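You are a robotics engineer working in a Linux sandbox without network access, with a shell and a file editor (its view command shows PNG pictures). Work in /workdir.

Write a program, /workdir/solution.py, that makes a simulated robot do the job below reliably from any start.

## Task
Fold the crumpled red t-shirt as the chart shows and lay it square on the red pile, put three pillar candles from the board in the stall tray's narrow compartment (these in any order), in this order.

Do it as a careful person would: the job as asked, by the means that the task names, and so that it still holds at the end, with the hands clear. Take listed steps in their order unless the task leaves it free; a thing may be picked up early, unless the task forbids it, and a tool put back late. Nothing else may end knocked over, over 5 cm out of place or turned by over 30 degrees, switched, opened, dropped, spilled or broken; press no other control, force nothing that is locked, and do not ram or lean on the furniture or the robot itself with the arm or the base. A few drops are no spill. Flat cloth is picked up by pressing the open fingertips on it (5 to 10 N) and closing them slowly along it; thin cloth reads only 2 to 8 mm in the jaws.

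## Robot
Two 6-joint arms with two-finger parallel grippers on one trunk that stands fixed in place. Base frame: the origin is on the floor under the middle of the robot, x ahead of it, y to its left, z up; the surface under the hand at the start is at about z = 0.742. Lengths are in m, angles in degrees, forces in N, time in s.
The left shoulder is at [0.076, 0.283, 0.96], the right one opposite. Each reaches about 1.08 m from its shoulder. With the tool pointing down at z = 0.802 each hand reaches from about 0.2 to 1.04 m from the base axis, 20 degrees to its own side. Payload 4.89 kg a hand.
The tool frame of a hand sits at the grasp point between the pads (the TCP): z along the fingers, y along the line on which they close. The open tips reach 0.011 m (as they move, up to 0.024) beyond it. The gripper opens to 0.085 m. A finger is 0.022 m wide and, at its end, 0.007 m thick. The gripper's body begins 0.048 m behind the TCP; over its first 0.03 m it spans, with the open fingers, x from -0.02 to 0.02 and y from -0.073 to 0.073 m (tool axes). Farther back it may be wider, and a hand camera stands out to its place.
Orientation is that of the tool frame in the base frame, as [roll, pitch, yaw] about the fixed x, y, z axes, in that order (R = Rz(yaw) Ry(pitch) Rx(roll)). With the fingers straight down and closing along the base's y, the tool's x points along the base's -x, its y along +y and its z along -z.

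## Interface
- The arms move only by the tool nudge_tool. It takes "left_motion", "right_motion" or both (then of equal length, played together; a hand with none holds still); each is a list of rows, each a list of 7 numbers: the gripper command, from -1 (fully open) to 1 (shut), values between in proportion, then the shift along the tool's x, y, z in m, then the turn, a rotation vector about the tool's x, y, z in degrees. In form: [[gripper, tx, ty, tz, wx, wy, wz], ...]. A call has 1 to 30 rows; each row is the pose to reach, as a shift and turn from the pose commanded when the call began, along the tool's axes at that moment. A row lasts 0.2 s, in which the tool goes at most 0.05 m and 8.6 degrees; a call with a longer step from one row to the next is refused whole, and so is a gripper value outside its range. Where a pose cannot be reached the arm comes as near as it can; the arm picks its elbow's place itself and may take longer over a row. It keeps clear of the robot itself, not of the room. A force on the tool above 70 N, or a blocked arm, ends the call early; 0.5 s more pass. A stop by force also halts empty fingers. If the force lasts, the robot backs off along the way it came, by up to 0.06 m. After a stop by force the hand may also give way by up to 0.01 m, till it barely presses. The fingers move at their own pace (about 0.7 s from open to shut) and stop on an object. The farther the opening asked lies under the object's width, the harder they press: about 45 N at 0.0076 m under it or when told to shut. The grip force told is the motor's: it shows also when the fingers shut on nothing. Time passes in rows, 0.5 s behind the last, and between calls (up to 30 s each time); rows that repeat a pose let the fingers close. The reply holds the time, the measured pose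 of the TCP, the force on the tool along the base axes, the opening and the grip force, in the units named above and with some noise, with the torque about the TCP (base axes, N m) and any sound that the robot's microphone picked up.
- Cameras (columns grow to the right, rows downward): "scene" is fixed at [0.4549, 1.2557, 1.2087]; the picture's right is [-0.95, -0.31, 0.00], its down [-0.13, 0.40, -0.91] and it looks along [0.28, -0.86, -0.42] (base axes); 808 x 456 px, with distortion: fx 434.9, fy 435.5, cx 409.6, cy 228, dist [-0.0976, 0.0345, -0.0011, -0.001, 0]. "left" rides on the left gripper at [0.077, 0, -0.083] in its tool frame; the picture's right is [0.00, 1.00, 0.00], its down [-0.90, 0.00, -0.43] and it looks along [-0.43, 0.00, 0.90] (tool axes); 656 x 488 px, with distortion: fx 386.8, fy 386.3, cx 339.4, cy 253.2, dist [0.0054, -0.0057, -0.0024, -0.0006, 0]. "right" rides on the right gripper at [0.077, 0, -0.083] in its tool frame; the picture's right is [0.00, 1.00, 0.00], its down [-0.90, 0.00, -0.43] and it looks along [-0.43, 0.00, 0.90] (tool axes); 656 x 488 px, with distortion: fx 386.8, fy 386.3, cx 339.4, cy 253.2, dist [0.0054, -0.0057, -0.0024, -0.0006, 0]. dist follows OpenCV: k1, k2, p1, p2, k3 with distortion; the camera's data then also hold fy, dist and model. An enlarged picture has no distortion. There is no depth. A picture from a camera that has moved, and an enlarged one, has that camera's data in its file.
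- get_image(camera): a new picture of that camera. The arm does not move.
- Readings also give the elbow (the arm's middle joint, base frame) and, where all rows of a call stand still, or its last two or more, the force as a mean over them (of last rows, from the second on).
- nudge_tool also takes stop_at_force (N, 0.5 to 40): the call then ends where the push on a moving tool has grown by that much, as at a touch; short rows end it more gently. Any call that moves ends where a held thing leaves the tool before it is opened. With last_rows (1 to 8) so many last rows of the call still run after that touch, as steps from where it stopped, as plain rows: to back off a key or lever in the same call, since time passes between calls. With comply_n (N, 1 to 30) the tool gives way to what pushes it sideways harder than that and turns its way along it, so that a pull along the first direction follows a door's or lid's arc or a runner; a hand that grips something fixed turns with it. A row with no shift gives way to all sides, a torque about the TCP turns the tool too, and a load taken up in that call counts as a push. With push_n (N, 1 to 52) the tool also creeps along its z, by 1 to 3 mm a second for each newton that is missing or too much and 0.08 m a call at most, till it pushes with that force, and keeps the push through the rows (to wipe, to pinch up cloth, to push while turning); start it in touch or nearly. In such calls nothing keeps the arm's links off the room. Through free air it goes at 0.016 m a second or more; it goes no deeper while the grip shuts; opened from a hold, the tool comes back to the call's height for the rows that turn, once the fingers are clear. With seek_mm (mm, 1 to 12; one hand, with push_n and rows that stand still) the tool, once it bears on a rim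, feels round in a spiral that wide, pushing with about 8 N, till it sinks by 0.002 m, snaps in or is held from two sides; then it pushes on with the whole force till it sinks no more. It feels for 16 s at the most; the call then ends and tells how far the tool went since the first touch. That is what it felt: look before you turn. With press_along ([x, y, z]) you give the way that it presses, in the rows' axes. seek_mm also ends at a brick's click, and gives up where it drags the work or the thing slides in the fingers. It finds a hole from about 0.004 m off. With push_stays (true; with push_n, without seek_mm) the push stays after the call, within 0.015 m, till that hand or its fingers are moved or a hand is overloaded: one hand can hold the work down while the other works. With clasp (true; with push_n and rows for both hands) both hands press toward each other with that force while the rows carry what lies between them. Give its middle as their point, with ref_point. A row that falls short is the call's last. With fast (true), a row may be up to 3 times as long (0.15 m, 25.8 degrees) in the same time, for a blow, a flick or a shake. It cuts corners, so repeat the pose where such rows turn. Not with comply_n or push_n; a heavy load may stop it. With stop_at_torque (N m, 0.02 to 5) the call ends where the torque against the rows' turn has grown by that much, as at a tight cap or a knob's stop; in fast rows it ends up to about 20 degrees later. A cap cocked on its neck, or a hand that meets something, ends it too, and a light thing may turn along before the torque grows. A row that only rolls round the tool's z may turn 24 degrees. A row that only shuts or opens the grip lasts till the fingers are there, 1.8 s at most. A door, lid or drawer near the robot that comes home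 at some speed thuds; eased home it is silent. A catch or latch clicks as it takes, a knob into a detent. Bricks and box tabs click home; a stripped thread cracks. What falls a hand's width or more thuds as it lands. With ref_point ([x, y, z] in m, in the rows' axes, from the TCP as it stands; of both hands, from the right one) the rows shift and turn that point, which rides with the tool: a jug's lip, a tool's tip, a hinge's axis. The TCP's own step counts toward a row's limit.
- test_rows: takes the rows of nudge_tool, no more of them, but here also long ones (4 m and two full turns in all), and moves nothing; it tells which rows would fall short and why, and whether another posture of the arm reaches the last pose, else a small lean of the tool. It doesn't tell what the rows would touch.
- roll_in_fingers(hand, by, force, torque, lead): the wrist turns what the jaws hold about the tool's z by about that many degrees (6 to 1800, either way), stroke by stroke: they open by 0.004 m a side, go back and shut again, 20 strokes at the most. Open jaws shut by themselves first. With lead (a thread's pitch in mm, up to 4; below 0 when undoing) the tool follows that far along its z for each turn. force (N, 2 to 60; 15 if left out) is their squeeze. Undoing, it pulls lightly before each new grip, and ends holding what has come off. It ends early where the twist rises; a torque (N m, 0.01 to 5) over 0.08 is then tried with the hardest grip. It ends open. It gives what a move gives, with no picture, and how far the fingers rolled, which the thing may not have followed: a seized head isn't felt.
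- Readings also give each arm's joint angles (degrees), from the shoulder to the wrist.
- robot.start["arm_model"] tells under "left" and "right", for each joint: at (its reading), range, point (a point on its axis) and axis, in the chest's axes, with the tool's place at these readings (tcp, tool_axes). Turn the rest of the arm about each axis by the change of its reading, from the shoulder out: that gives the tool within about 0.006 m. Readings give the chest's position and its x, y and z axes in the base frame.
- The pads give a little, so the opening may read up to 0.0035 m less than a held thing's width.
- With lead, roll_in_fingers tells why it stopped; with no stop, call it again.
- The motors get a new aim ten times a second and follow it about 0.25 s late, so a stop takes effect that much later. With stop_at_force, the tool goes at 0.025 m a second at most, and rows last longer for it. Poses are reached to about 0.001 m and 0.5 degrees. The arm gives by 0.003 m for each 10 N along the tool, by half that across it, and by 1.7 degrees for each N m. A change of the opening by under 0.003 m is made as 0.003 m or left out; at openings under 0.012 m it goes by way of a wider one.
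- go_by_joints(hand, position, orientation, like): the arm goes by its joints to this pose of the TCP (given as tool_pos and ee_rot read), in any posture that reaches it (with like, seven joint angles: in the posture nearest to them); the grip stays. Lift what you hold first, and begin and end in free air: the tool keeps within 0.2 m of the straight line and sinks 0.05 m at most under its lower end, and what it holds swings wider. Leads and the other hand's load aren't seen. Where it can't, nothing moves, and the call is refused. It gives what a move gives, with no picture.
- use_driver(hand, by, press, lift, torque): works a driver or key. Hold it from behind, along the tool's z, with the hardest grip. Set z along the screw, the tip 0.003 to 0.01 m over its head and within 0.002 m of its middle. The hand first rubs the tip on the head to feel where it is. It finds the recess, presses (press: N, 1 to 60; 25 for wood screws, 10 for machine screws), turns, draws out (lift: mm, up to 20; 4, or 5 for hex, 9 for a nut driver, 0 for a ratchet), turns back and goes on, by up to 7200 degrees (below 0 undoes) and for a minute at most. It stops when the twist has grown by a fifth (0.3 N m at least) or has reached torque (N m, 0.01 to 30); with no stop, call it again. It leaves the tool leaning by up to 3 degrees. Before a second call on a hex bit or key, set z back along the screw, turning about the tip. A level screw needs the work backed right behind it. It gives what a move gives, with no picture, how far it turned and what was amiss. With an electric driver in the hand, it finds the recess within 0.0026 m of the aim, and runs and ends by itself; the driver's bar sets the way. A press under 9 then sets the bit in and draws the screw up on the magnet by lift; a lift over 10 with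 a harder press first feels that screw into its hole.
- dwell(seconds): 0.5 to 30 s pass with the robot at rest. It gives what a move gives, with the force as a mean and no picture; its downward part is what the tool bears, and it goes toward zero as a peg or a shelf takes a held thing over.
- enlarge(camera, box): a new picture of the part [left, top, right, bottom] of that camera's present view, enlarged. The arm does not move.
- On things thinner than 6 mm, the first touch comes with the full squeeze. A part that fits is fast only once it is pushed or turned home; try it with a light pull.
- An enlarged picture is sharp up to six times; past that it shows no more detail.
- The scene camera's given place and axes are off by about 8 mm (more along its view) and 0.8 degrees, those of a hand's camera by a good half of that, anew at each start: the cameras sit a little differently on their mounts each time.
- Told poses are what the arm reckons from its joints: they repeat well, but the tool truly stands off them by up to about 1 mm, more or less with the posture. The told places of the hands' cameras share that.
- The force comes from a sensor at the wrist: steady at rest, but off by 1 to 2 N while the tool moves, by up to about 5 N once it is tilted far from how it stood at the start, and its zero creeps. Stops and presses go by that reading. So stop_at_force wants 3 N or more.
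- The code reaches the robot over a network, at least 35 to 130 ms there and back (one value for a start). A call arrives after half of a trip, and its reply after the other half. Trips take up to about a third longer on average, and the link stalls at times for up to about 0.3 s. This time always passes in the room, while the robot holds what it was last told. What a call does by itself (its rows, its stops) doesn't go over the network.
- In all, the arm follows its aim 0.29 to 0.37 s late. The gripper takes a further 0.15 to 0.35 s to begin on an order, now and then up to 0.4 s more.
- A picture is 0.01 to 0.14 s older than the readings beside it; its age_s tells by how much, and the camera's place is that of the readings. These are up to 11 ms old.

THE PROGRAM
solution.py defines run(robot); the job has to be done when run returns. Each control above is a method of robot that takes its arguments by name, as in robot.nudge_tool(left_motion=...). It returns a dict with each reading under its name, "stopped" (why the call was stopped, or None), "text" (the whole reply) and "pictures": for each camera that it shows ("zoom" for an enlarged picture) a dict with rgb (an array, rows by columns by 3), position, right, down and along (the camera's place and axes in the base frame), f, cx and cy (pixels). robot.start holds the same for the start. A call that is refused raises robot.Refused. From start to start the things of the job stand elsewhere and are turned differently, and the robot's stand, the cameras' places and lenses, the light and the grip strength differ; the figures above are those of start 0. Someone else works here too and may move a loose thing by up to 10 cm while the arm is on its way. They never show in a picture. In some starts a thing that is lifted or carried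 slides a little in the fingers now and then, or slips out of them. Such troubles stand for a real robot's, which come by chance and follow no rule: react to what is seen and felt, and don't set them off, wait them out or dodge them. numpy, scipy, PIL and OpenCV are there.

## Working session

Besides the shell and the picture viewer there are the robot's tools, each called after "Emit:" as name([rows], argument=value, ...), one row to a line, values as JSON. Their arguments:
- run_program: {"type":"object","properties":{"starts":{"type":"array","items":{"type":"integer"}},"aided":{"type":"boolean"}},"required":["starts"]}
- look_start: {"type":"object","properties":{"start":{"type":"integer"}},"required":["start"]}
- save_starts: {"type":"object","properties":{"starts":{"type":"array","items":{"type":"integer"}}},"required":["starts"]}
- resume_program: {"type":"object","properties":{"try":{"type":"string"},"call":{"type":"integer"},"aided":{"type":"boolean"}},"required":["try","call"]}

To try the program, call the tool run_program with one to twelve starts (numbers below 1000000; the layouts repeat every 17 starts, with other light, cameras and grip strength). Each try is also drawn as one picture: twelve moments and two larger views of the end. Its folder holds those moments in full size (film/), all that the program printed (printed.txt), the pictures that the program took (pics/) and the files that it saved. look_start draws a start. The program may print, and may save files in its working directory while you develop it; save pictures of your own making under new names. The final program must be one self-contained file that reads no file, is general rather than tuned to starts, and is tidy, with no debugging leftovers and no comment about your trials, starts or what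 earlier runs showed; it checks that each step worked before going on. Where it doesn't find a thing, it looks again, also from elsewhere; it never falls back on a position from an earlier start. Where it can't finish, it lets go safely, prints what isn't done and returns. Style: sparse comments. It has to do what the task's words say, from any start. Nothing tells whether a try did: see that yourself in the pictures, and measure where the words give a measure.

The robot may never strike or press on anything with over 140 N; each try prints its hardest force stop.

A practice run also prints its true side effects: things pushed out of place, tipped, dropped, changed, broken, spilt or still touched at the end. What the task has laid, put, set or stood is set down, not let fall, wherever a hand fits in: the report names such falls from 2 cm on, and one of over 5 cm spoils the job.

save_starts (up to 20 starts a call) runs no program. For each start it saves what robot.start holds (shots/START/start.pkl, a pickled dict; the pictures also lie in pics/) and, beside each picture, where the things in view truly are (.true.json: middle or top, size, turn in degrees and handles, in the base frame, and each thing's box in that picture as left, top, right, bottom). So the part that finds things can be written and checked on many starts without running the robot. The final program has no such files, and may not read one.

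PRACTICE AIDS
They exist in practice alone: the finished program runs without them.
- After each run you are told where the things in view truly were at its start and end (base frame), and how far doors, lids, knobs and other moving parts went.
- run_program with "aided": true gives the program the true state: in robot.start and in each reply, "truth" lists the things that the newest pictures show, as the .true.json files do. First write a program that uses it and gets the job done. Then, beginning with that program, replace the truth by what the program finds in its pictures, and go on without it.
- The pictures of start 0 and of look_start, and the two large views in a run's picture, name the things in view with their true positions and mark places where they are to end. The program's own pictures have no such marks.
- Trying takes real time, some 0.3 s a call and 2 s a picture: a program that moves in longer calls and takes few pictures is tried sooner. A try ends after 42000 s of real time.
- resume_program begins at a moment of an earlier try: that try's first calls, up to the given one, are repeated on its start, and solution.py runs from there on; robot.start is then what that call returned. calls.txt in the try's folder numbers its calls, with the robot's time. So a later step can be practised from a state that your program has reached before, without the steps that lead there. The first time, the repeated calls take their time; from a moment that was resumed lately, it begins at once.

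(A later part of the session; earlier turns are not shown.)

View /tmp/a.png

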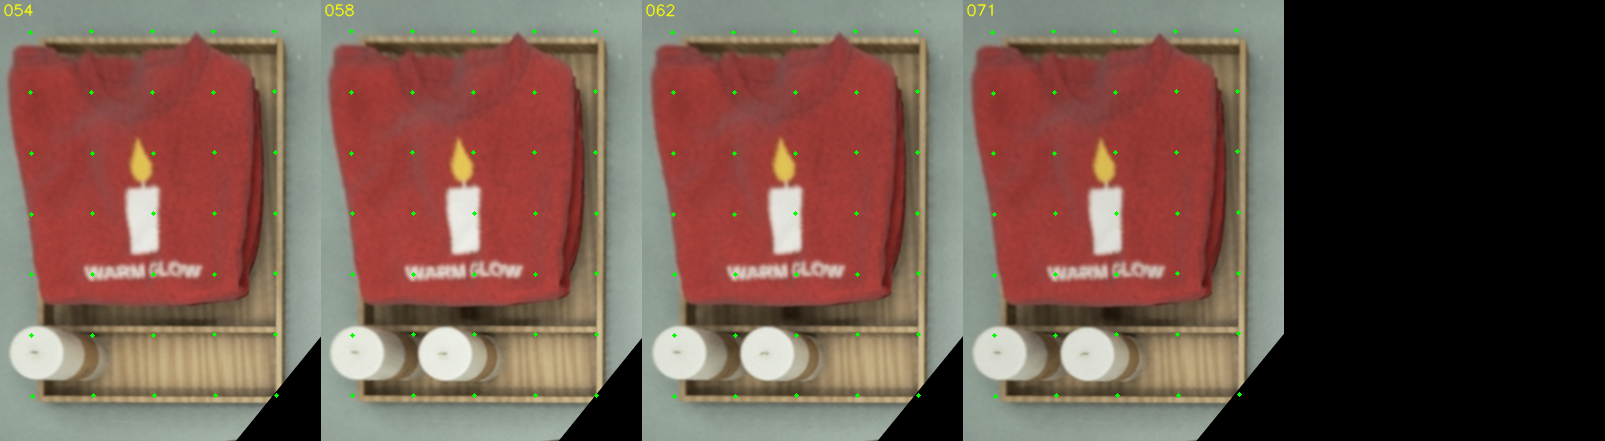

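```bash
cd /workdir && wc -l src/*.py && cat src/10_geometry.py src/20_views.py
```

```text
  174 src/10_geometry.py
  119 src/20_views.py
   79 src/30_arms.py
  179 src/40_scene.py
  155 src/45_shirt.py
  214 src/50_layout.py
  114 src/60_routes.py
  121 src/70_worker.py
  237 src/80_folding.py
  147 src/85_stacking.py
   99 src/90_candles.py
 1638 total
"""Fold the red t-shirt, lay it on the pile, then stand three candles in the stall tray.

The chart's folds are made with the shirt face up: sides, sleeves and hem are tucked
under, so the packet has collar and print on top without being turned over.
"""
import contextlib
import itertools
from collections import namedtuple

import cv2
import numpy as np
from scipy import ndimage, optimize
from scipy.spatial.transform import Rotation

LEFT, RIGHT = HANDS = ('left', 'right')
OTHER = {LEFT: RIGHT, RIGHT: LEFT}
SIDE = {LEFT: 1.0, RIGHT: -1.0}
ARM_BASE = {hand: np.array([0.06, 0.42 * SIDE[hand], 0.96]) for hand in HANDS}
UP = np.array([0.0, 0.0, 1.0])
TIP = 0.024  # shut fingertips beyond the TCP
FULL_OPEN = 0.085

Pose = namedtuple('Pose', 'tip R')


class Setback(Exception):
    """A step did not work."""


# ---------------------------------------------------------------- geometry

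def length(v):
    return np.linalg.norm(v, axis=-1)


def unit(v):
    v = np.asarray(v, float)
    return v / (length(v)[..., None] + 1e-12)


def dot(a, b):
    return (a * b).sum(-1)


def nearest(xy, spots):
    return length(np.asarray(xy)[..., None, :2] - np.reshape(spots, (-1, 2))).min(-1, initial=9.0)


def toward(degrees):
    return np.stack([np.cos(np.radians(degrees)), np.sin(np.radians(degrees))], -1)


def bearing(v):
    return np.degrees(np.arctan2(v[..., 1], v[..., 0]))


def wrap(degrees, period=360):
    return (degrees + period / 2) % period - period / 2


def at_height(xy, z):
    xy = np.asarray(xy, float)[..., :2]
    return np.concatenate([xy, np.zeros_like(xy[..., :1]) + np.asarray(z)[..., None]], -1)


def turned(rotvec):
    rotvec = np.asarray(rotvec, float)
    matrices = Rotation.from_rotvec(rotvec.reshape(-1, 3), degrees=True).as_matrix()
    return matrices.reshape(rotvec.shape + (3,))


def turn_between(R0, R1):
    return Rotation.from_matrix(R0.T @ R1).as_rotvec(degrees=True)


def tool(yaw, ahead=0.0, aside=0.0):
    """Fingers down, closing across `yaw`, their tips leaning ahead along it and to its left."""
    yaw, ahead, aside = np.broadcast_arrays(yaw, ahead, aside)
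    lean = turned(np.stack([aside, -ahead, 0 * yaw], -1))
    return turned(yaw[..., None] * UP) @ lean @ np.diag([-1.0, 1.0, -1.0])


class Place(namedtuple('Place', 'xy heading')):
    """A frame on the table; its own coordinates are (ahead, left)."""

    def point(self, ahead, left=0.0):
        return (self.xy + np.asarray(ahead)[..., None] * toward(self.heading)
                + np.asarray(left)[..., None] * toward(self.heading + 90))

    def local(self, xy):
        offset = np.asarray(xy)[..., :2] - self.xy
        return dot(offset, toward(self.heading)), dot(offset, toward(self.heading + 90))

    def shifted(self, ahead, left=0.0, turn=0.0):
        return Place(self.point(ahead, left), self.heading + turn)


def between(left, right):
    """The place that has these two spots at its sides, and how far they are from it."""
    return Place((left + right) / 2, wrap(bearing(left - right) - 90)), length(left - right) / 2


# ---------------------------------------------------------------- arm model

BALL_RADII = np.array([0.02, 0.045, 0.025, 0.025, 0.028, 0.046, 0.045, 0.049, 0.056, 0.066,
                       0.066, 0.054, 0.054, 0.054, 0.054, 0.109, 0.092, 0.064, 0.06])
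PARK = {hand: Pose(np.array([0.37, 0.48 * SIDE[hand], 1.15]), tool(0)) for hand in HANDS}


def outward(hand, xy):
    return bearing(np.asarray(xy)[..., :2] - ARM_BASE[hand][:2])


def distance_from(hand, xy):
    return length(np.asarray(xy)[..., :2] - ARM_BASE[hand][:2])


def nearer_hand(xy):
    return min(HANDS, key=lambda hand: abs(distance_from(hand, xy) - 0.6))


def posture(hand, pose):
    """Azimuth, reach and height of the wrist, then its pitch, bend and roll."""
    x, y, z = np.moveaxis(pose.R, -1, 0)
    wrist = pose.tip - 0.266 * z - ARM_BASE[hand]
    offset = np.arcsin(0.134 / np.maximum(length(wrist[..., :2]), 0.134))
    azimuth = bearing(wrist) + SIDE[hand] * np.degrees(offset)
    out, across = at_height(toward(azimuth), 0), at_height(toward(azimuth + 90), 0)
    link = unit(np.cross(z, across))
    wrist = wrist - 0.1 * link
    angles = np.degrees([np.arctan2(link[..., 2], dot(link, out)),
                         np.arcsin(np.clip(dot(z, across), -1, 1)),
                         np.arctan2(dot(link, y), -dot(link, x))])
    return np.stack([azimuth, dot(wrist, out), wrist[..., 2], *angles], -1)


def pose_of(hand, q):
    out, across = at_height(toward(q[0]), 0), at_height(toward(q[0] + 90), 0)
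    (cp, sp), (cb, sb), (cr, sr) = toward(q[3:])
    link = cp * out + sp * UP
    z = cb * np.cross(across, link) + sb * across
    x = -cr * link - sr * np.cross(z, link)
    wrist = ARM_BASE[hand] + q[1] * out + q[2] * UP - 0.134 * SIDE[hand] * across
    return Pose(wrist + 0.1 * link + 0.266 * z, np.stack([x, np.cross(z, x), z], 1))


def arm_shape(hand, pose):
    """Balls that cover hand and forearm, and how far the arm is from its own limits."""
    azimuth, reach, height, pitch, bend, roll = np.moveaxis(posture(hand, pose), -1, 0)
    x, y, z = np.moveaxis(pose.R, -1, 0)
    base, tip = ARM_BASE[hand], pose.tip + 0 * z
    inward = at_height(toward(azimuth - 90 * SIDE[hand]), 0)
    span = np.hypot(reach, height)
    bent = np.clip(span, 0.05, 0.8169)
    rise = np.arctan2(height, reach) + np.arccos((0.027 + bent ** 2) / (0.85 * bent) - 1e-4)
    elbow = base + 0.425 * at_height(np.cos(rise)[..., None] * toward(azimuth), np.sin(rise))
    wrist = base + at_height(reach[..., None] * toward(azimuth), height)
    body = tip - 0.079 * z
    balls = np.stack([tip - 0.022 * z, body, body + 0.04 * y, body - 0.04 * y,
                      tip - 0.114 * z + 0.082 * x, tip - 0.144 * z, tip - 0.204 * z, tip - 0.28 * z,
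                      wrist + 0.134 * inward, wrist + 0.07 * inward, wrist - 0.02 * inward,
                      *[wrist + f * (elbow - wrist) for f in (0.2, 0.4, 0.6, 0.8)],
                      *[elbow + 0.138 * inward + f * (base - elbow) for f in (0, 0.17, 0.36, 0.58)]], -2)
    off_stand = length(np.maximum(balls[..., :11, ::2] - (0.2, 0.8), 0)).min(-1) - 0.06
    margin = np.minimum.reduce([0.809 - span, span - 0.21, reach - 0.08, off_stand,
                                length(tip - 0.266 * z - base) - 0.3,
                                (165 - abs(roll)) / 500, (65 - abs(bend)) / 500,
                                (85 - abs(pitch - 40)) / 500])
    return balls, margin


def arms_gap(balls, others):
    apart = length(balls[..., :, None, :] - others[..., None, :, :])
    return (apart - BALL_RADII[:, None] - BALL_RADII).min((-1, -2))


# ---------------------------------------------------------------- pictures

class Grid:
    """Square cells about a place; rows run ahead and columns to the left."""

    def __init__(self, place, ahead, left, cell):
        self.place, self.cell = place.shifted(-ahead, -left), cell
        self.shape = round(2 * ahead / cell) + 1, round(2 * left / cell) + 1
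        self.xy = self.place.point(*np.indices(self.shape) * cell)

    def index(self, xy):
        return np.stack(self.place.local(xy)) / self.cell

    def sample(self, image, xy):
        index = self.index(xy)
        values = ndimage.map_coordinates(image, index.reshape(2, -1), float, 1, 'nearest')
        return values.reshape(index.shape[1:])

    def depth(self, mask):
        """Distance to the mask's outline, positive inside."""
        inside, outside = (ndimage.distance_transform_edt(m) for m in (mask, ~mask))
        return self.cell * np.where(mask, inside - 0.5, 0.5 - outside)

    def outline(self, mask):
        """Anticlockwise, seen from above."""
        contours = cv2.findContours(mask.astype(np.uint8), cv2.RETR_EXTERNAL, cv2.CHAIN_APPROX_NONE)[0]
        columns, rows = max(contours, key=len)[:, 0].T
        return self.xy[rows, columns]


Colours = namedtuple('Colours', 'shown light warm table wood red')


class View:
    """A hand camera's picture; `mount` corrects its place and `tint` makes the table grey."""

    def __init__(self, picture, mount=np.zeros(6), tint=np.ones(3)):
        self.rgb, self.tint = picture['rgb'], tint
        self.K = np.array([[picture['f'], 0, picture['cx']],
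                           [0, picture.get('fy', picture['f']), picture['cy']], [0, 0, 1]])
        self.dist = np.array(picture.get('dist', np.zeros(5)), float)
        axes = np.stack([picture['right'], picture['down'], picture['along']], 1)
        self.eye = picture['position'] + axes @ mount[:3]
        self.axes = axes @ turned(mount[3:])

    def project(self, points):
        x, y, z = np.moveaxis((points - self.eye) @ self.axes, -1, 0)
        x, y = x / np.maximum(z, 1e-3), y / np.maximum(z, 1e-3)
        r2 = x * x + y * y
        k1, k2, p1, p2, k3 = self.dist
        gain = 1 + r2 * (k1 + r2 * (k2 + r2 * k3))
        bent = np.stack([x * gain + 2 * p1 * x * y + p2 * (r2 + 2 * x * x),
                         y * gain + 2 * p2 * x * y + p1 * (r2 + 2 * y * y)], -1)
        return np.where(r2[..., None] < 2, bent * self.K.diagonal()[:2] + self.K[:2, 2], -1e3)

    def bearings(self, pixels):
        flat = cv2.undistortPoints(np.array(pixels, float).reshape(-1, 1, 2), self.K, self.dist)
        return unit(at_height(flat[:, 0], 1))

    def shows(self, points):
        """Inside the picture and clear of the open fingers."""
        u, v = np.moveaxis(self.project(points), -1, 0)
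        rows, columns = self.rgb.shape[:2]
        fingers = (v > 0.61 * rows) & (abs(u - self.K[0, 2]) > 0.17 * columns)
        return (u > 1) & (u < columns - 2) & (v > 1) & (v < 0.9 * rows) & ~fingers

    def colours(self, points):
        pixels = self.project(points).astype(np.float32)
        smooth = cv2.GaussianBlur(self.rgb.astype(np.float32), (0, 0), 0.6)
        r, g, b = np.moveaxis((cv2.remap(smooth, pixels, None, cv2.INTER_LINEAR) + 4) / self.tint, -1, 0)
        warm, blue, shown = np.log(r / g), np.log(b / g), self.shows(points)
        return Colours(shown, g, warm,
                       shown & (abs(warm) < 0.035) & (abs(blue) < 0.04) & (g > 65) & (g < 240),
                       shown & (warm > 0.08) & (blue < -0.1) & (warm < -2.2 * blue) & (g > 30),
                       shown & (warm > 0.4) & (warm > -2.2 * blue) & (r > 30))


def table_tint(pictures):
    """The commonest tint among the bright pixels."""
    pixels = np.concatenate([cv2.blur(p['rgb'], (5, 5))[::4, ::4].reshape(-1, 3) for p in pictures]) + 4.0
    bright = pixels[pixels[:, 1] > max(125, np.median(pixels[:, 1]))]
    tints = bright / bright[:, 1:2]
    tint = np.median(tints, 0)
    return np.median(tints[length(tints - tint) < 0.03], 0)


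def fit_mounts(shots):
    """Correct both cameras' mounts so that rays to matched features meet."""
    sift, seen = cv2.SIFT_create(contrastThreshold=0.015), []
    for hand, picture in shots:
        view = View(picture)
        keys, codes = sift.detectAndCompute(cv2.cvtColor(view.rgb, cv2.COLOR_RGB2GRAY), None)
        if len(keys) > 20:
            rays = view.bearings(np.array([key.pt for key in keys]) - 0.25)
            keep = view.shows(view.eye + rays @ view.axes.T)
            seen.append((HANDS.index(hand), view, rays[keep], codes[keep]))
    pairs = []
    for a, b in itertools.combinations(seen, 2):
        matches = [(m[0].queryIdx, m[0].trainIdx) for m in cv2.BFMatcher().knnMatch(a[3], b[3], k=2)
                   if len(m) == 2 and m[0].distance < 0.75 * m[1].distance]
        if len(matches) >= 6:
            pairs.append([(s[0], s[1], s[2][list(picks)]) for s, picks in zip((a, b), zip(*matches))])
    spread = np.array([0.004] * 3 + [0.4] * 3)

    def misses(x, scale):
        mounts, errors = x.reshape(2, 6) * spread, [x]
        for pair in pairs:
            a, b = (rays @ (view.axes @ turned(mounts[i, 3:])).T for i, view, rays in pair)
            base = unit(np.subtract(*(view.eye + view.axes @ mounts[i, :3] for i, view, _ in pair)))
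            miss = np.cross(a, b) @ base / np.hypot(length(np.cross(a, base)), length(np.cross(b, base)))
            errors.append(np.tanh(miss / scale))
        return np.concatenate(errors)

    x = np.zeros(12)
    for scale in (0.015, 0.005, 0.0015):
        x = optimize.least_squares(misses, x, args=(scale,), max_nfev=20).x
    return dict(zip(HANDS, x.reshape(2, 6) * spread))
```

```bash
cd /workdir && cat src/30_arms.py
```

```text
# ---------------------------------------------------------------- moving

Step = namedtuple('Step', 'path opening speed rows', defaults=((), None, 0.2, 1))


def blend(a, b, share):
    return Pose(a.tip + share * (b.tip - a.tip), a.R @ turned(share * turn_between(a.R, b.R)))


def moved(poses, shift):
    return {hand: Pose(pose.tip + shift, pose.R) for hand, pose in poses.items()}


def parted(poses, amount):
    """Both hands, so much farther apart."""
    return {h: Pose(tip + amount / 2 * unit(tip - poses[OTHER[h]].tip), R) for h, (tip, R) in poses.items()}


class Arms:
    def __init__(self, robot):
        self.robot, self.reading = robot, robot.start
        self.opening = {hand: self.width(hand) for hand in HANDS}

    def pose(self, hand):
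        R = Rotation.from_euler('xyz', self.reading[hand + '_ee_rot'], degrees=True).as_matrix()
        return Pose(self.reading[hand + '_tool_pos'] + TIP * R[:, 2], R)

    def poses(self, hands=HANDS):
        return {hand: self.pose(hand) for hand in hands}

    def width(self, hand):
        return self.reading[hand + '_gripper_width']

    def grips(self, hand):
        return self.width(hand) > self.opening[hand] + (0.003 if self.opening[hand] else 0.0008)

    def motion(self, rows):
        motion = {}
        for hand, now in self.poses(rows[0][0]).items():
            motion[hand + '_motion'] = [
                [float(np.clip(1 - 2 * opening[hand] / FULL_OPEN, -1, 1))]
                + (now.R.T @ (poses[hand].tip - TIP * poses[hand].R[:, 2] - now.tip) + TIP * UP).tolist()
                + turn_between(now.R, poses[hand].R).tolist() for poses, opening in rows]
        return motion

    def move(self, hands, *steps, **options):
        """Play the steps; tell whether a touch that was asked for ended them."""
        rows, poses, opening = [], self.poses(hands), self.opening
        for step in steps:
            if step.opening is not None:
                opening = {**opening, **dict.fromkeys(hands, step.opening)}
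            path = [poses] + [{**poses, **stop} for stop in step.path or [{}]]
            times = np.cumsum([0] + [
                1e-6 + max(max(length(b[h].tip - a[h].tip) / step.speed,
                               length(turn_between(a[h].R, b[h].R)) / (190 * step.speed)) for h in hands)
                for a, b in zip(path, path[1:])])
            count = max(step.rows, int(np.ceil(times[-1] / 0.2)))
            for at in np.interp(np.linspace(0, times[-1], count + 1)[1:], times, range(len(path))):
                i = min(int(at), len(path) - 2)
                rows.append(({h: blend(path[i][h], path[i + 1][h], at - i) for h in hands}, opening))
            poses = path[-1]
        for i in range(0, len(rows), 30):
            self.reading = self.robot.nudge_tool(**self.motion(rows[i:i + 30]), **options)
            self.opening = rows[i:i + 30][-1][1]
            stopped = self.reading['stopped']
            if stopped and 'stop_at_force' in options:
                return True
            if stopped:
                raise Setback(stopped)
        if 'push_n' not in options and self.short_of(poses):
            self.reading = self.robot.dwell(seconds=0.6)
            if self.short_of(poses):
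                raise Setback('a pose was not reached')
        return False

    def short_of(self, poses):
        return any(length(self.pose(hand).tip - pose.tip) > 0.012 for hand, pose in poses.items())
```

```bash
cd /workdir && cat src/40_scene.py
```

```text
# ---------------------------------------------------------------- things on the table

TRAY_HALF = (0.182, 0.122)
TRAY_RIM = 0.022
RIM_WIDTH = 0.006
COMPARTMENT = -0.144  # ahead of the tray's middle
NEAR_RIM = -0.179
PILE_TOP = 0.047
CANDLE_RADIUS = 0.0235
CANDLE_HEIGHT = 0.075
BOARD_TOP = 0.006
SHELF_DEPTH = 0.32  # of the shelves on the wall behind the table
SHELF_HEIGHT = 0.69
ROOM = Grid(Place(np.array([0.85, 0.1]), 0), 0.75, 1.1, 0.005)

Box = namedtuple('Box', 'place ahead left')
Stall = namedtuple('Stall', 'tray pile')


def tidy(mask, cells=1):
    return ndimage.binary_opening(ndimage.binary_closing(mask, iterations=cells), iterations=cells)


def blob(mask, weight):
    """The connected part of the mask that holds the most weight."""
    labels, count = ndimage.label(mask)
    sums = ndimage.sum(weight, labels, np.arange(1, count + 1))
    return labels == 1 + np.argmax(sums) if count and max(sums) > 0 else np.zeros_like(mask)


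def hull(mask):
    corners = cv2.convexHull(np.int32(np.argwhere(mask)[:, ::-1]))
    return cv2.fillConvexPoly(np.zeros(mask.shape, np.uint8), corners, 1) > 0


def outside(box, xy):
    ahead, left = box.place.local(xy)
    return np.maximum(abs(ahead) - box.ahead, abs(left) - box.left)


def fit_box(outline, heading=None):
    """The box along most of an outline; it heads along its longer side unless told."""
    middle, size, angle = cv2.minAreaRect(np.float32(outline))
    if heading is None:
        heading = angle + 90 * (size[1] > size[0])
    quarters = round((heading - angle) / 90)
    start = [*middle, angle + 90 * quarters, *np.roll(size, quarters) / 2]
    x = optimize.least_squares(lambda x: outside(Box(Place(x[:2], x[2]), *x[3:]), outline), start,
                               loss='soft_l1', f_scale=0.001, x_scale=[1, 1, 400, 1, 1]).x
    return Box(Place(x[:2], x[2]), *x[3:])


def agreed(views, grid, z, test, share=0.49):
    """The cells that pass the test in more than this share of the views that show them."""
    colours = [view.colours(at_height(grid.xy, z)) for view in views]
    return sum(test(c).astype(int) for c in colours) > share * sum(c.shown.astype(int) for c in colours)


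def find_stall(views, grid, table_z, allowed):
    def filled(z, test):
        return ndimage.binary_fill_holes(tidy(agreed(views, grid, table_z + z, test), 2))

    wood = agreed(views, grid, table_z + TRAY_RIM, lambda c: c.wood)
    solid = filled(0.002, lambda c: c.wood | c.red) & filled(TRAY_RIM, lambda c: c.wood | c.red)
    tray = blob(tidy(solid & allowed, 3), wood)
    red = tray & filled(0.03, lambda c: c.red) & filled(0.04, lambda c: c.red)
    pile = blob(red, red)
    if pile.sum() * grid.cell ** 2 < 0.03 or (tray & ~pile).sum() * grid.cell ** 2 < 0.005:
        return None
    place = fit_box(grid.outline(hull(tray))).place
    heading = wrap(place.heading + 180 * (place.local(grid.xy[pile].mean(0))[0] < 0))
    rim = grid.outline(hull(tray & ~pile))
    box = fit_box(rim[grid.sample(grid.depth(pile), rim) < -0.004], heading)
    if abs(box.left - TRAY_HALF[1]) > 0.012 or box.ahead > TRAY_HALF[0] + 0.012:
        return None
    # The pile may hide the far rim.
    place = box.place.shifted(np.subtract(*TRAY_HALF) + box.left - box.ahead)
    return Stall(place, fit_box(grid.outline(pile), place.heading))


def find_candles(view, grid, top_z):
    """Middles of the bright discs of a candle's width at this height."""
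    colours = view.colours(at_height(grid.xy, top_z))
    white = np.float32(np.log(colours.light) - abs(colours.warm - 0.06))
    middle, contrasts = ndimage.median_filter(white, 7), []
    for spoke in toward(np.arange(0, 360, 15)) / grid.cell:
        inner, outer = (ndimage.shift(white, -spoke * radius, order=1, mode='nearest')
                        for radius in (CANDLE_RADIUS - 0.0055, CANDLE_RADIUS + 0.003))
        contrasts.append(np.clip(inner - outer, -0.12, 0.12 * (inner > middle - 0.2)) / 0.12)
    table = np.median(colours.light[colours.table]) if colours.table.any() else 150
    score = np.mean(contrasts, 0) * (middle > np.log(0.88 * table))
    score[(grid.depth(colours.shown) < CANDLE_RADIUS) | ndimage.median_filter(colours.wood, 9)] = 0
    labels, count = ndimage.label(score > 0.7)
    return [np.average(grid.xy[labels == i], 0, score[labels == i] - 0.7)
            for i in range(1, count + 1) if score[labels == i].max() > 0.82]


def distinct(spots):
    return [xy for i, xy in enumerate(spots) if nearest(xy, spots[:i]) > 1.5 * CANDLE_RADIUS]


def bare_table(views, z):
    bare = np.any([tidy(view.colours(at_height(ROOM.xy, z)).table, 2) for view in views], 0)
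    if not bare.any():
        raise Setback('the table was not found')
    return blob(bare, bare)


class Bench:
    """What is known of the table: its top, what stands on it and how high."""

    def __init__(self, views, z):
        self.z = z
        bare = bare_table(views, z)
        self.top = top = fit_box(ROOM.outline(hull(bare)))
        back = -np.sign(top.place.local(np.zeros(2))[1]) * top.left
        self.shelves = Box(top.place.shifted(0, back), top.ahead, SHELF_DEPTH)
        self.stall = find_stall(views, ROOM, z, self.inside(ROOM.xy) > 0.005)
        if self.stall is None:
            raise Setback('the stall tray was not found')
        things = (agreed(views, ROOM, z, lambda c: c.shown) & hull(bare) & ~bare
                  & (outside(Box(self.stall.tray, *TRAY_HALF), ROOM.xy) > 0.015))
        things = tidy(ndimage.binary_fill_holes(tidy(things, 2)), 4)
        red = tidy(agreed(views, ROOM, z + 0.02, lambda c: c.red), 2)
        shirt = blob(red & things, red)
        if not shirt.any():
            raise Setback('the shirt was not found')
        self.shirt = self.heap = ROOM.xy[shirt].mean(0)
        fine, off_red = Grid(Place(np.array([0.65, 0.0]), 0), 0.5, 0.8, 0.0025), -ROOM.depth(red)
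        tops = [xy for view in views for xy in find_candles(view, fine, z + BOARD_TOP + CANDLE_HEIGHT)]
        tops = [xy for xy in tops if self.inside(xy) > -0.04 and ROOM.sample(off_red, xy) > 0.04]
        if not tops:
            raise Setback('the candles were not found')
        self.candles = distinct(max(([xy for xy in tops if length(xy - one) < 0.2] for one in tops), key=len))
        self.board = np.mean(self.candles, 0)
        # Unknown things are taken to be about as tall as they are wide.
        unknown = np.clip(2.5 * ROOM.depth(things), 0, 0.3) * (length(ROOM.xy - self.shirt) > 0.21)
        self.relief = things * np.where(nearest(ROOM.xy, self.candles) < 0.06, BOARD_TOP, np.maximum(unknown, 0.038))
        self.update()

    def update(self, **changes):
        vars(self).update(changes)
        relief = np.where(nearest(ROOM.xy, self.candles) < CANDLE_RADIUS, BOARD_TOP + CANDLE_HEIGHT, self.relief)
        self.room, self.tall_room = -ROOM.depth(relief > 0), -ROOM.depth(relief > 0.04)
        heights = np.maximum.reduce([relief, TRAY_RIM * (self.off_tray(ROOM.xy) < 0),
                                     (PILE_TOP + 0.02) * (outside(self.stall.pile, ROOM.xy) < 0)])
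        self.heights = self.z + ndimage.maximum_filter(heights, 5)

    def inside(self, xy):
        return -outside(self.top, xy)

    def off_tray(self, xy):
        return outside(Box(self.stall.tray, *TRAY_HALF), xy)

    def off_things(self, xy):
        return ROOM.sample(self.room, xy)

    def off_tall(self, xy):
        return ROOM.sample(self.tall_room, xy)

    def clear(self, xy):
        return np.minimum(self.off_things(xy), self.off_tray(xy))

    def highest(self, xy):
        return ROOM.sample(self.heights, xy).max() - self.z

    def off_shelves(self, xy):
        return abs(self.shelves.place.local(xy)[1]) - self.shelves.left

    def headroom(self, balls):
        """Each ball's distance from what is under it, and from the shelves, which hang lower beside the table."""
        underside = np.vstack([-UP, at_height(0.75 * toward(np.arange(0, 360, 72)), -0.66)])
        points = balls[..., None, :] + BALL_RADII[:, None, None] * underside
        below = np.minimum(self.z + SHELF_HEIGHT - balls[..., 2],
                           self.shelves.ahead - abs(self.shelves.place.local(balls)[0]))
        return np.minimum((points[..., 2] - ROOM.sample(self.heights, points)).min(-1),
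                          np.maximum(self.off_shelves(balls), below) - BALL_RADII)
```

```bash
cd /workdir && cat src/45_shirt.py src/50_layout.py
```

```text
# ---------------------------------------------------------------- the shirt's shape
# Its frame lies between the collar's two corners and heads from hem to collar.

HEM = -0.472
PRINT = -0.163
DIAGONAL = 0.566  # from a hem corner to the other side's sleeve tip
SLEEVE_TIP = (-0.11, 0.255)
BODY = 0.172  # half widths
FOLDED = 0.101
FOLD_LINE = 0.096
TAPER = np.array([0, 0.005])  # keeps the hem hidden under the shoulders
SHOULDER = (-0.062, 0.14)
TUCK_GRIPS = (-0.06, -0.44)
TUCK_DRAG = 0.03
WAIST = -0.237
WAIST_GRIP = 0.057
PACKET = 0.12  # half length


def polyline(*corners, step=0.03):
    return np.concatenate([np.linspace(a, b, int(length(np.subtract(b, a)) / step) + 2)
                           for a, b in zip(corners, corners[1:])])


def mirrored(points):
    return np.concatenate([points, points * (1, -1)])


def patch(back, front, half_width, step=0.065):
    """Points all over a rectangle, as (ahead, left)."""
    axes = [np.linspace(a, b, int((b - a) / step) + 2) for a, b in ((back, front), (-half_width, half_width))]
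    return np.reshape(np.meshgrid(*axes), (2, -1))


SLEEVE = polyline((-0.042, 0.157), SLEEVE_TIP, (-0.2, 0.195))
COLLAR = mirrored(polyline((-0.026, 0), (-0.022, 0.028), (-0.002, 0.054), (-0.042, 0.15), step=0.012))
TRUNK = mirrored(polyline((-0.24, BODY), (HEM, BODY), (HEM, 0)))

# Where to take the shoulders, left and right: on the table and in the flat shirt's frame.
Collar = namedtuple('Collar', 'place grips spots')


def silhouette(tucked, untidy):
    points = np.concatenate([COLLAR, TRUNK, *(SLEEVE * (1, side) for side in tucked)])
    for side in tucked:
        points[side * points[:, 1] > FOLDED, 1] = side * FOLDED
    for side in untidy:
        points = points[side * points[:, 1] < (0.08 if -side in untidy else 0.01)]
    return points


class Cloth:
    """The shirt as seen from above."""

    def __init__(self, views, bench, on_pile=False):
        self.bench = bench
        self.grid = grid = Grid(Place(bench.shirt, 0), 0.5, 0.5, 0.002)
        red = agreed(views, grid, bench.z + 0.005 + PILE_TOP * on_pile, lambda c: c.red, 0.9)
        red &= (on_pile | (bench.off_tray(grid.xy) > -0.005)) & (bench.off_tall(grid.xy) > -0.03)
        self.mask = ndimage.binary_fill_holes(blob(tidy(red), red))
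        if self.mask.sum() * grid.cell ** 2 < 0.012:
            raise Setback('the shirt was not found')
        self.middle = grid.xy[self.mask].mean(0)
        self.depths = grid.depth(self.mask)
        self.outline = grid.outline(self.mask)
        self.printed = grid.xy[~red & (self.depths > 0.015)]

    def depth(self, xy):
        return self.grid.sample(self.depths, xy)

    def misses(self, place, shape):
        points = place.point(*shape.T)
        return self.depth(points) * (self.bench.off_tray(points) > 0) * (self.bench.inside(points) > 0)

    def flat(self, near, tucked=(), untidy=()):
        """The shirt's place, if its outline is that of a flat one with these sides tucked."""
        shape = silhouette(tucked, untidy)
        place = near.shifted(*optimize.least_squares(lambda x: self.misses(near.shifted(*x), shape), np.zeros(3),
                                                     loss='soft_l1', f_scale=0.002, x_scale=[0.01, 0.01, 3]).x)
        misses, printed = abs(self.misses(place, shape)), self.print_place(place)
        if printed and np.any(abs(np.subtract(place.local(printed.xy), (PRINT, 0))) > (0.015, 0.025)):
            return None
        return place if np.quantile(misses, 0.8) < 0.015 and misses.max() < 0.04 else None

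    def neat(self, shirt, side, tucked):
        """Whether a side has its shoulder whole, and its sleeve either open or all hidden."""
        shoulder = COLLAR[abs(side * COLLAR[:, 1] - 0.05) < 0.04]
        if abs(self.misses(shirt, shoulder) - 0.002).max() > 0.014:
            return False
        if not tucked:
            return self.depth(shirt.point(-0.12, side * 0.18)) > 0
        ahead, left = shirt.local(self.outline)
        return np.max([ahead, HEM - 0.015 - ahead, side * left - FOLDED], 0)[side * left > 0].max() < 0.016

    def fit(self, near, tucked=()):
        """The flat shirt's place and its untidy sides."""
        last = tucked[-1] if tucked else 1
        for untidy in ([], [last], [-last], [1, -1]):
            shirt = self.flat(near, tucked, untidy)
            if shirt and all(self.neat(shirt, side, side in tucked) for side in (1, -1) if side not in untidy):
                return shirt, untidy
        return None, []

    def print_place(self, shirt):
        ahead, left = shirt.local(self.printed)
        points = self.printed[(abs(ahead - PRINT) < 0.1) & (abs(left) < 0.08)]
        if len(points) * self.grid.cell ** 2 < 0.001:
            return None
        middle = Place(points.mean(0), shirt.heading)
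        ahead, left = middle.local(points)
        flame, text = ahead > ahead.max() - 0.035, ahead < ahead.min() + 0.022
        aside = left[flame].mean() - np.quantile(left[text], [0.02, 0.98]).mean()
        return middle.shifted(0, 0, np.degrees(np.arctan2(aside, ahead[flame].mean() - ahead[text].mean())))

    def collar(self, expected=None):
        """Two corners of the outline with a hollow between them and a shoulder to either side."""
        line = ndimage.gaussian_filter1d(self.outline, 1.0, 0, mode='wrap')
        arc = np.cumsum(length(line - np.roll(line, 1, 0)))

        def at(s):
            return np.stack([np.interp(s, arc, part, period=arc[-1]) for part in line.T], -1)

        middle, half = (part.reshape(-1, 1) for part in np.meshgrid(arc, np.arange(0.05, 0.072, 0.002)))
        sides = np.array([SIDE[hand] for hand in HANDS])
        ends = middle + half * sides
        tips, shoulders = at(ends), at(ends + 0.095 * sides)
        across = tips[:, :1] - tips[:, 1:]
        place = Place(tips.mean(1, keepdims=True), bearing(across) - 90)
        turns = wrap(bearing(at(ends + 0.015) - tips) - bearing(tips - at(ends - 0.015)))
        drop, width = place.local(shoulders)
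        misfit = (np.hstack([(length(across) - 0.112) / 0.01, (place.local(at(middle))[0] + 0.02) / 0.009,
                             np.minimum(turns - 70, 0) / 14, (drop + 0.04) / 0.025,
                             (width * sides - 0.14) / 0.012]) ** 2).sum(1)
        if expected:
            off = np.hstack([length(place.xy - expected.xy) / 0.05, wrap(place.heading - expected.heading) / 15])
            misfit += np.minimum(dot(off, off) - 11, 0)
        best = misfit.argmin()
        self.misfit = misfit[best]
        if misfit[best] > 9:
            return None
        place = Place(place.xy[best, 0], wrap(place.heading[best, 0]))
        # A grip moves toward the collar to keep off other things.
        inward = np.linspace(0, 0.06, 5)[:, None]
        grips = at(ends[best] + (0.095 - inward) * sides) - 0.024 * toward(place.heading + 10 * sides)
        fit = np.minimum(self.bench.clear(grips), self.bench.inside(grips)) > 0.02
        spots = SHOULDER + inward[fit.argmax(0)] * toward(-67)
        return Collar(place, grips[fit.argmax(0), [0, 1]] if fit.any(0).all() else None, spots * [(1, 1), (1, -1)])

    def corners(self):
        """For each point of the outline, the way into the cloth and how blunt it is there."""
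        cells = self.grid.xy[::2, ::2][self.mask[::2, ::2]]
        near = length(self.outline[:, None] - cells) < 0.045
        return unit(near @ cells / near.sum(1)[:, None] - self.outline), near.sum(1) / 400


# ---------------------------------------------------------------- where to work

Layout = namedtuple('Layout', 'cost flat side drags')
Handover = namedtuple('Handover', 'cost tray rest')
TABLE_BOUNDS = [(0.3, 1.1), (-0.7, 0.7), (-60, 60)]
SLIDE_BOUNDS = [(-0.4, 0.4), (-0.5, 0.5), (-50, 50)]
DRAG_BOUNDS = [(0, 0.16), (0, 0.16)]
# The pile stays, is slid nearer, or is slid nearer once the packet has been made aside.
HANDOVERS = [(0, []), (3, SLIDE_BOUNDS), (14, SLIDE_BOUNDS + TABLE_BOUNDS)]


def cheapest(cost, bounds, count=200):
    """Differential evolution; the cost function rates a whole population at once."""
    rng = np.random.default_rng(0)
    low, high = np.reshape(bounds, (-1, 2)).T
    x = rng.uniform(low, high, (count, len(low)))
    costs = cost(x.T[..., None]) + np.zeros(count)
    for _ in range(20 * len(low)):
        leaders = x[rng.choice(np.argsort(costs)[:count // 4], count)]
        step = leaders - x + rng.permutation(x) - rng.permutation(x)
        trial = np.clip(x + rng.uniform(0.4, 0.9, (count, 1)) * step, (x + low) / 2, (x + high) / 2)
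        trial_costs = cost(trial.T[..., None])
        better = trial_costs < costs
        x[better], costs[better] = trial[better], trial_costs[better]
    return costs.min(), x[costs.argmin()]


def place_from(x):
    return Place(np.stack(x[:2], -1), x[2])


def excess(amount, scale):
    return (np.maximum(amount, 0).max(-1) / scale) ** 2


def reach_cost(hand, xy, lean_line=None):
    """Leaning adds reach; a pinching hand can lean along one line only."""
    offset = xy - ARM_BASE[hand][:2]
    gain = 1.25 if lean_line is None else abs(dot(unit(offset), toward(lean_line)))
    distance = length(offset)
    return (excess(distance - 0.915 - 0.095 * gain, 0.007) + excess(distance - 0.88, 0.13)
            + excess(0.39 - distance, 0.01) + excess(0.29 - xy[..., 0], 0.01))


def pair_cost(place, ahead, half_span, lean_line=None):
    return sum(reach_cost(h, place.point(ahead, SIDE[h] * half_span), lean_line) for h in HANDS)


def crowding(gaps, least=0.008):
    return excess(least - gaps, 0.007) + excess(least + 0.03 - gaps, 0.05)


def knocking(bench, xy, least=0.02):
    gaps = bench.off_tall(xy)
    return crowding(gaps, least) + excess(least - 0.012 - gaps, 0.001)


def after_tuck(shirt, side, drags):
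    """Where the shirt lies once its two grips have been drawn outward by so much more."""
    turn = side * (drags[0] - drags[1]) / np.subtract(*TUCK_GRIPS)
    middle = np.mean(TUCK_GRIPS)
    return shirt.shifted(middle, side * (TUCK_DRAG + sum(drags) / 2), np.degrees(turn)).shifted(-middle)


def strip_box(shirt):
    return Box(shirt.shifted(HEM / 2), -HEM / 2, FOLDED)


def flat_cost(bench, shirt):
    body, sleeves = shirt.point(*patch(HEM, -0.02, BODY)), shirt.point(*mirrored(SLEEVE).T)
    return (crowding(bench.clear(body), 0.0) + knocking(bench, body)
            + crowding(bench.off_tall(sleeves)) + excess(-bench.clear(sleeves), 0.05)
            + excess(-bench.inside(body), 0.07) + pair_cost(shirt, [-0.5, SHOULDER[0]], SHOULDER[1]))


def tuck_cost(bench, shirt, side, drags):
    after = after_tuck(shirt, side, drags)
    line = side * FOLD_LINE
    reach = [sum(reach_cost(hand, shirt.point([ahead], line), shirt.heading)
                 + 0.5 * reach_cost(hand, shirt.point([ahead], line - 0.17 * side))
                 + 0.5 * reach_cost(hand, after.point([ahead], line))
                 for hand, ahead in zip(hands, TUCK_GRIPS)) for hands in (HANDS, HANDS[::-1])]
    return (np.minimum(*reach) + crowding(bench.clear(after.point(*patch(HEM, 0, FOLDED + 0.02))))
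            + excess(0.02 - bench.inside(shirt.point(TUCK_GRIPS, line)), 0.018)
            + excess(-bench.inside(after.point([HEM], line)), 0.05)
            + excess(sum(drags), 0.2) + excess(abs(drags[0] - drags[1]), 0.07))


def handover_places(bench, x):
    return (bench.stall.tray.shifted(*x[:3]) if len(x) else None), (place_from(x[3:]) if len(x) > 3 else None)


def carried_along(place, before, after):
    return after.shifted(*before.local(place.xy), place.heading - before.heading)


def handover_cost(bench, cloth, grip, x):
    """Of taking the cloth in this box, so far ahead of its middle, to the pile."""
    def carry(box, ahead, goal):
        return (pair_cost(box.place, [ahead], WAIST_GRIP, box.place.heading + 90)
                + pair_cost(goal, [-PACKET, PACKET], WAIST_GRIP))

    tray, rest = handover_places(bench, x)
    home, pile = bench.stall.tray, bench.stall.pile.place
    if tray is None:
        return carry(cloth, grip, pile)
    cost = excess(np.hypot(*x[:2]), 0.3) + excess(abs(x[2]), 30)
    if rest is not None:
        packet = rest.point(*patch(-PACKET - 0.02, PACKET + 0.01, FOLDED + 0.005))
        cost = cost + carry(cloth, grip, rest) + crowding(np.minimum(bench.clear(packet), bench.inside(packet)))
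        cloth, grip = Box(rest, PACKET + 0.005, FOLDED + 0.005), 0.02 - PACKET
    for share in (0.6, 1):
        place = home.shifted(*share * x[:3])
        border = place.point(*patch(-TRAY_HALF[0], *TRAY_HALF))
        cost = (cost + crowding(np.minimum(bench.off_things(border), outside(cloth, border)), 0.015)
                + excess(0.11 - bench.inside(place.point([0])), 0.01) + excess(-bench.inside(border), 0.07))
    return cost + carry(cloth, grip, carried_along(pile, home, tray))


def plan_handover(bench, cloth, grip, ways=HANDOVERS):
    plans = []
    for bother, bounds in ways:
        if all(plan.cost > bother for plan in plans):
            cost, x = cheapest(lambda x: handover_cost(bench, cloth, grip, x), bounds)
            plans.append(Handover(cost + bother, *handover_places(bench, x)))
    return min(plans, key=lambda plan: plan.cost)


def plan_layout(bench, shirt=None, orders=((1, -1), (-1, 1))):
    """Where to spread the shirt, unless it lies already, and how to tuck it so that all grips are in reach."""
    def cost(x, order):
        place = place_from(x)
        total = 0 if shirt else flat_cost(bench, place)
        for side, drags in zip(order, (x[3:5], x[5:7])):
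            total = total + tuck_cost(bench, place, side, drags)
            place = after_tuck(place, side, drags)
        return total + handover_cost(bench, strip_box(place), 0, x[7:])

    plans = []
    spots = [(value, value) for value in (*shirt.xy, shirt.heading)] if shirt else TABLE_BOUNDS
    for (bother, bounds), order in itertools.product(HANDOVERS, orders):
        if all(plan.cost > bother for plan in plans):
            total, x = cheapest(lambda x: cost(x, order), spots + 2 * DRAG_BOUNDS + bounds)
            plans.append(Layout(total + bother, place_from(x), order[0], x[3:5]))
    return min(plans, key=lambda plan: plan.cost)


# The way of the hand that trails the shirt: ahead of where its far end comes to lie, and height.
TRAIL = [(-0.18, 0.68), (-0.18, 0.59), (0.28, 0.35)]
# To draw the hanging shirt onto the table, collar first: the cloth's slack, ahead and height of the hand
# at the sleeve, and of the hand at the hem from there.
DRAW = [(0.016, 0.06, 0.24, 0, 0.36), (0.016, 0.05, 0.14, 0, 0.36), (0.018, -0.11, 0.025, 0, 0.36),
        (0.04, -0.11, 0.02, -0.33, 0.02), (0.04, -0.11, 0.16, -0.33, 0.02)]
SLEEVE_GRIP = 0.22
DRAWN = np.concatenate([polyline((0.04, left), (-0.29 + 0.83 * left, left)) for left in np.linspace(-0.15, 0.15, 7)]
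                       + [polyline((-0.04, 0.16), (-0.08, 0.23)), polyline((-0.02, -0.2), (-0.45, -0.2)),
                          polyline((-0.08, -0.22), (-0.36, -0.22))])
HIGH_REACH = 0.92


def height_cost(bench, hand, xy):
    return excess(distance_from(hand, xy) - HIGH_REACH, 0.01) + excess(0.05 - bench.off_shelves(xy), 0.01)


def plan_lift(bench, hand, start):
    def cost(x):
        xy = np.stack(x, -1)
        return height_cost(bench, hand, xy) + excess(length(xy - start), 0.05)

    return cheapest(cost, TABLE_BOUNDS[:2])[1]


def plan_trail(bench, holder):
    def cost(x):
        place = place_from(x)
        end, lane = place.point(*patch(-0.07, 0.1, 0.08)), place.point(*patch(-0.19, 0.2, 0.06))
        first, last = place.point([TRAIL[0][0]]), place.point([TRAIL[-1][0]])
        return (0.3 * crowding(np.minimum(bench.clear(end), bench.inside(end) - 0.04))
                + knocking(bench, lane, 0.05) + excess(0.03 - bench.clear(lane), 0.06)
                + excess(0.05 - bench.inside(lane), 0.1) + excess(abs(place.heading - sideways), 50)
                + reach_cost(OTHER[holder], place.point([-0.05, 0.05])) + reach_cost(holder, last)
                + height_cost(bench, holder, first)
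                + excess(0.3 - length(first - PARK[OTHER[holder]].tip[:2]), 0.02))

    sideways = 90 * SIDE[holder]
    total, x = cheapest(cost, TABLE_BOUNDS[:2] + [(sideways - 80, sideways + 80)])
    return total, place_from(x)


def plan_draw(bench, holder):
    def cost(x):
        place = place_from(x)
        area, collar = place.point(*(DRAWN * (1, -side)).T), place.point(*patch(-0.12, 0.03, 0.17))
        return (pair_cost(place, [SHOULDER[0] + 0.03], SHOULDER[1]) + excess(abs(place.heading), 40)
                + reach_cost(OTHER[holder], place.point([DRAW[0][1]], -side * SLEEVE_GRIP))
                + reach_cost(holder, place.point([HEM + 0.02], side * BODY))
                + height_cost(bench, holder, place.point([DRAW[0][1]], side * SLEEVE_GRIP))
                + knocking(bench, area) + excess(-bench.clear(area), 0.04) + excess(0.01 - bench.clear(collar), 0.015)
                + excess(0.05 - bench.clear(place.point([-0.11, -0.05], -side * SLEEVE_GRIP)), 0.015)
                + excess(0.04 - bench.inside(place.point(-0.25, [-0.2, 0.2])), 0.02))

    side = SIDE[holder]
    return place_from(cheapest(cost, TABLE_BOUNDS)[1])


def plan_relay(bench):
    """A free spot that both hands reach."""
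    def cost(x):
        xy = np.stack(x, -1)
        return sum(reach_cost(h, xy) for h in HANDS) + crowding(np.minimum(bench.clear(xy), bench.inside(xy)), 0.06)

    return cheapest(cost, TABLE_BOUNDS[:2])[1]
```

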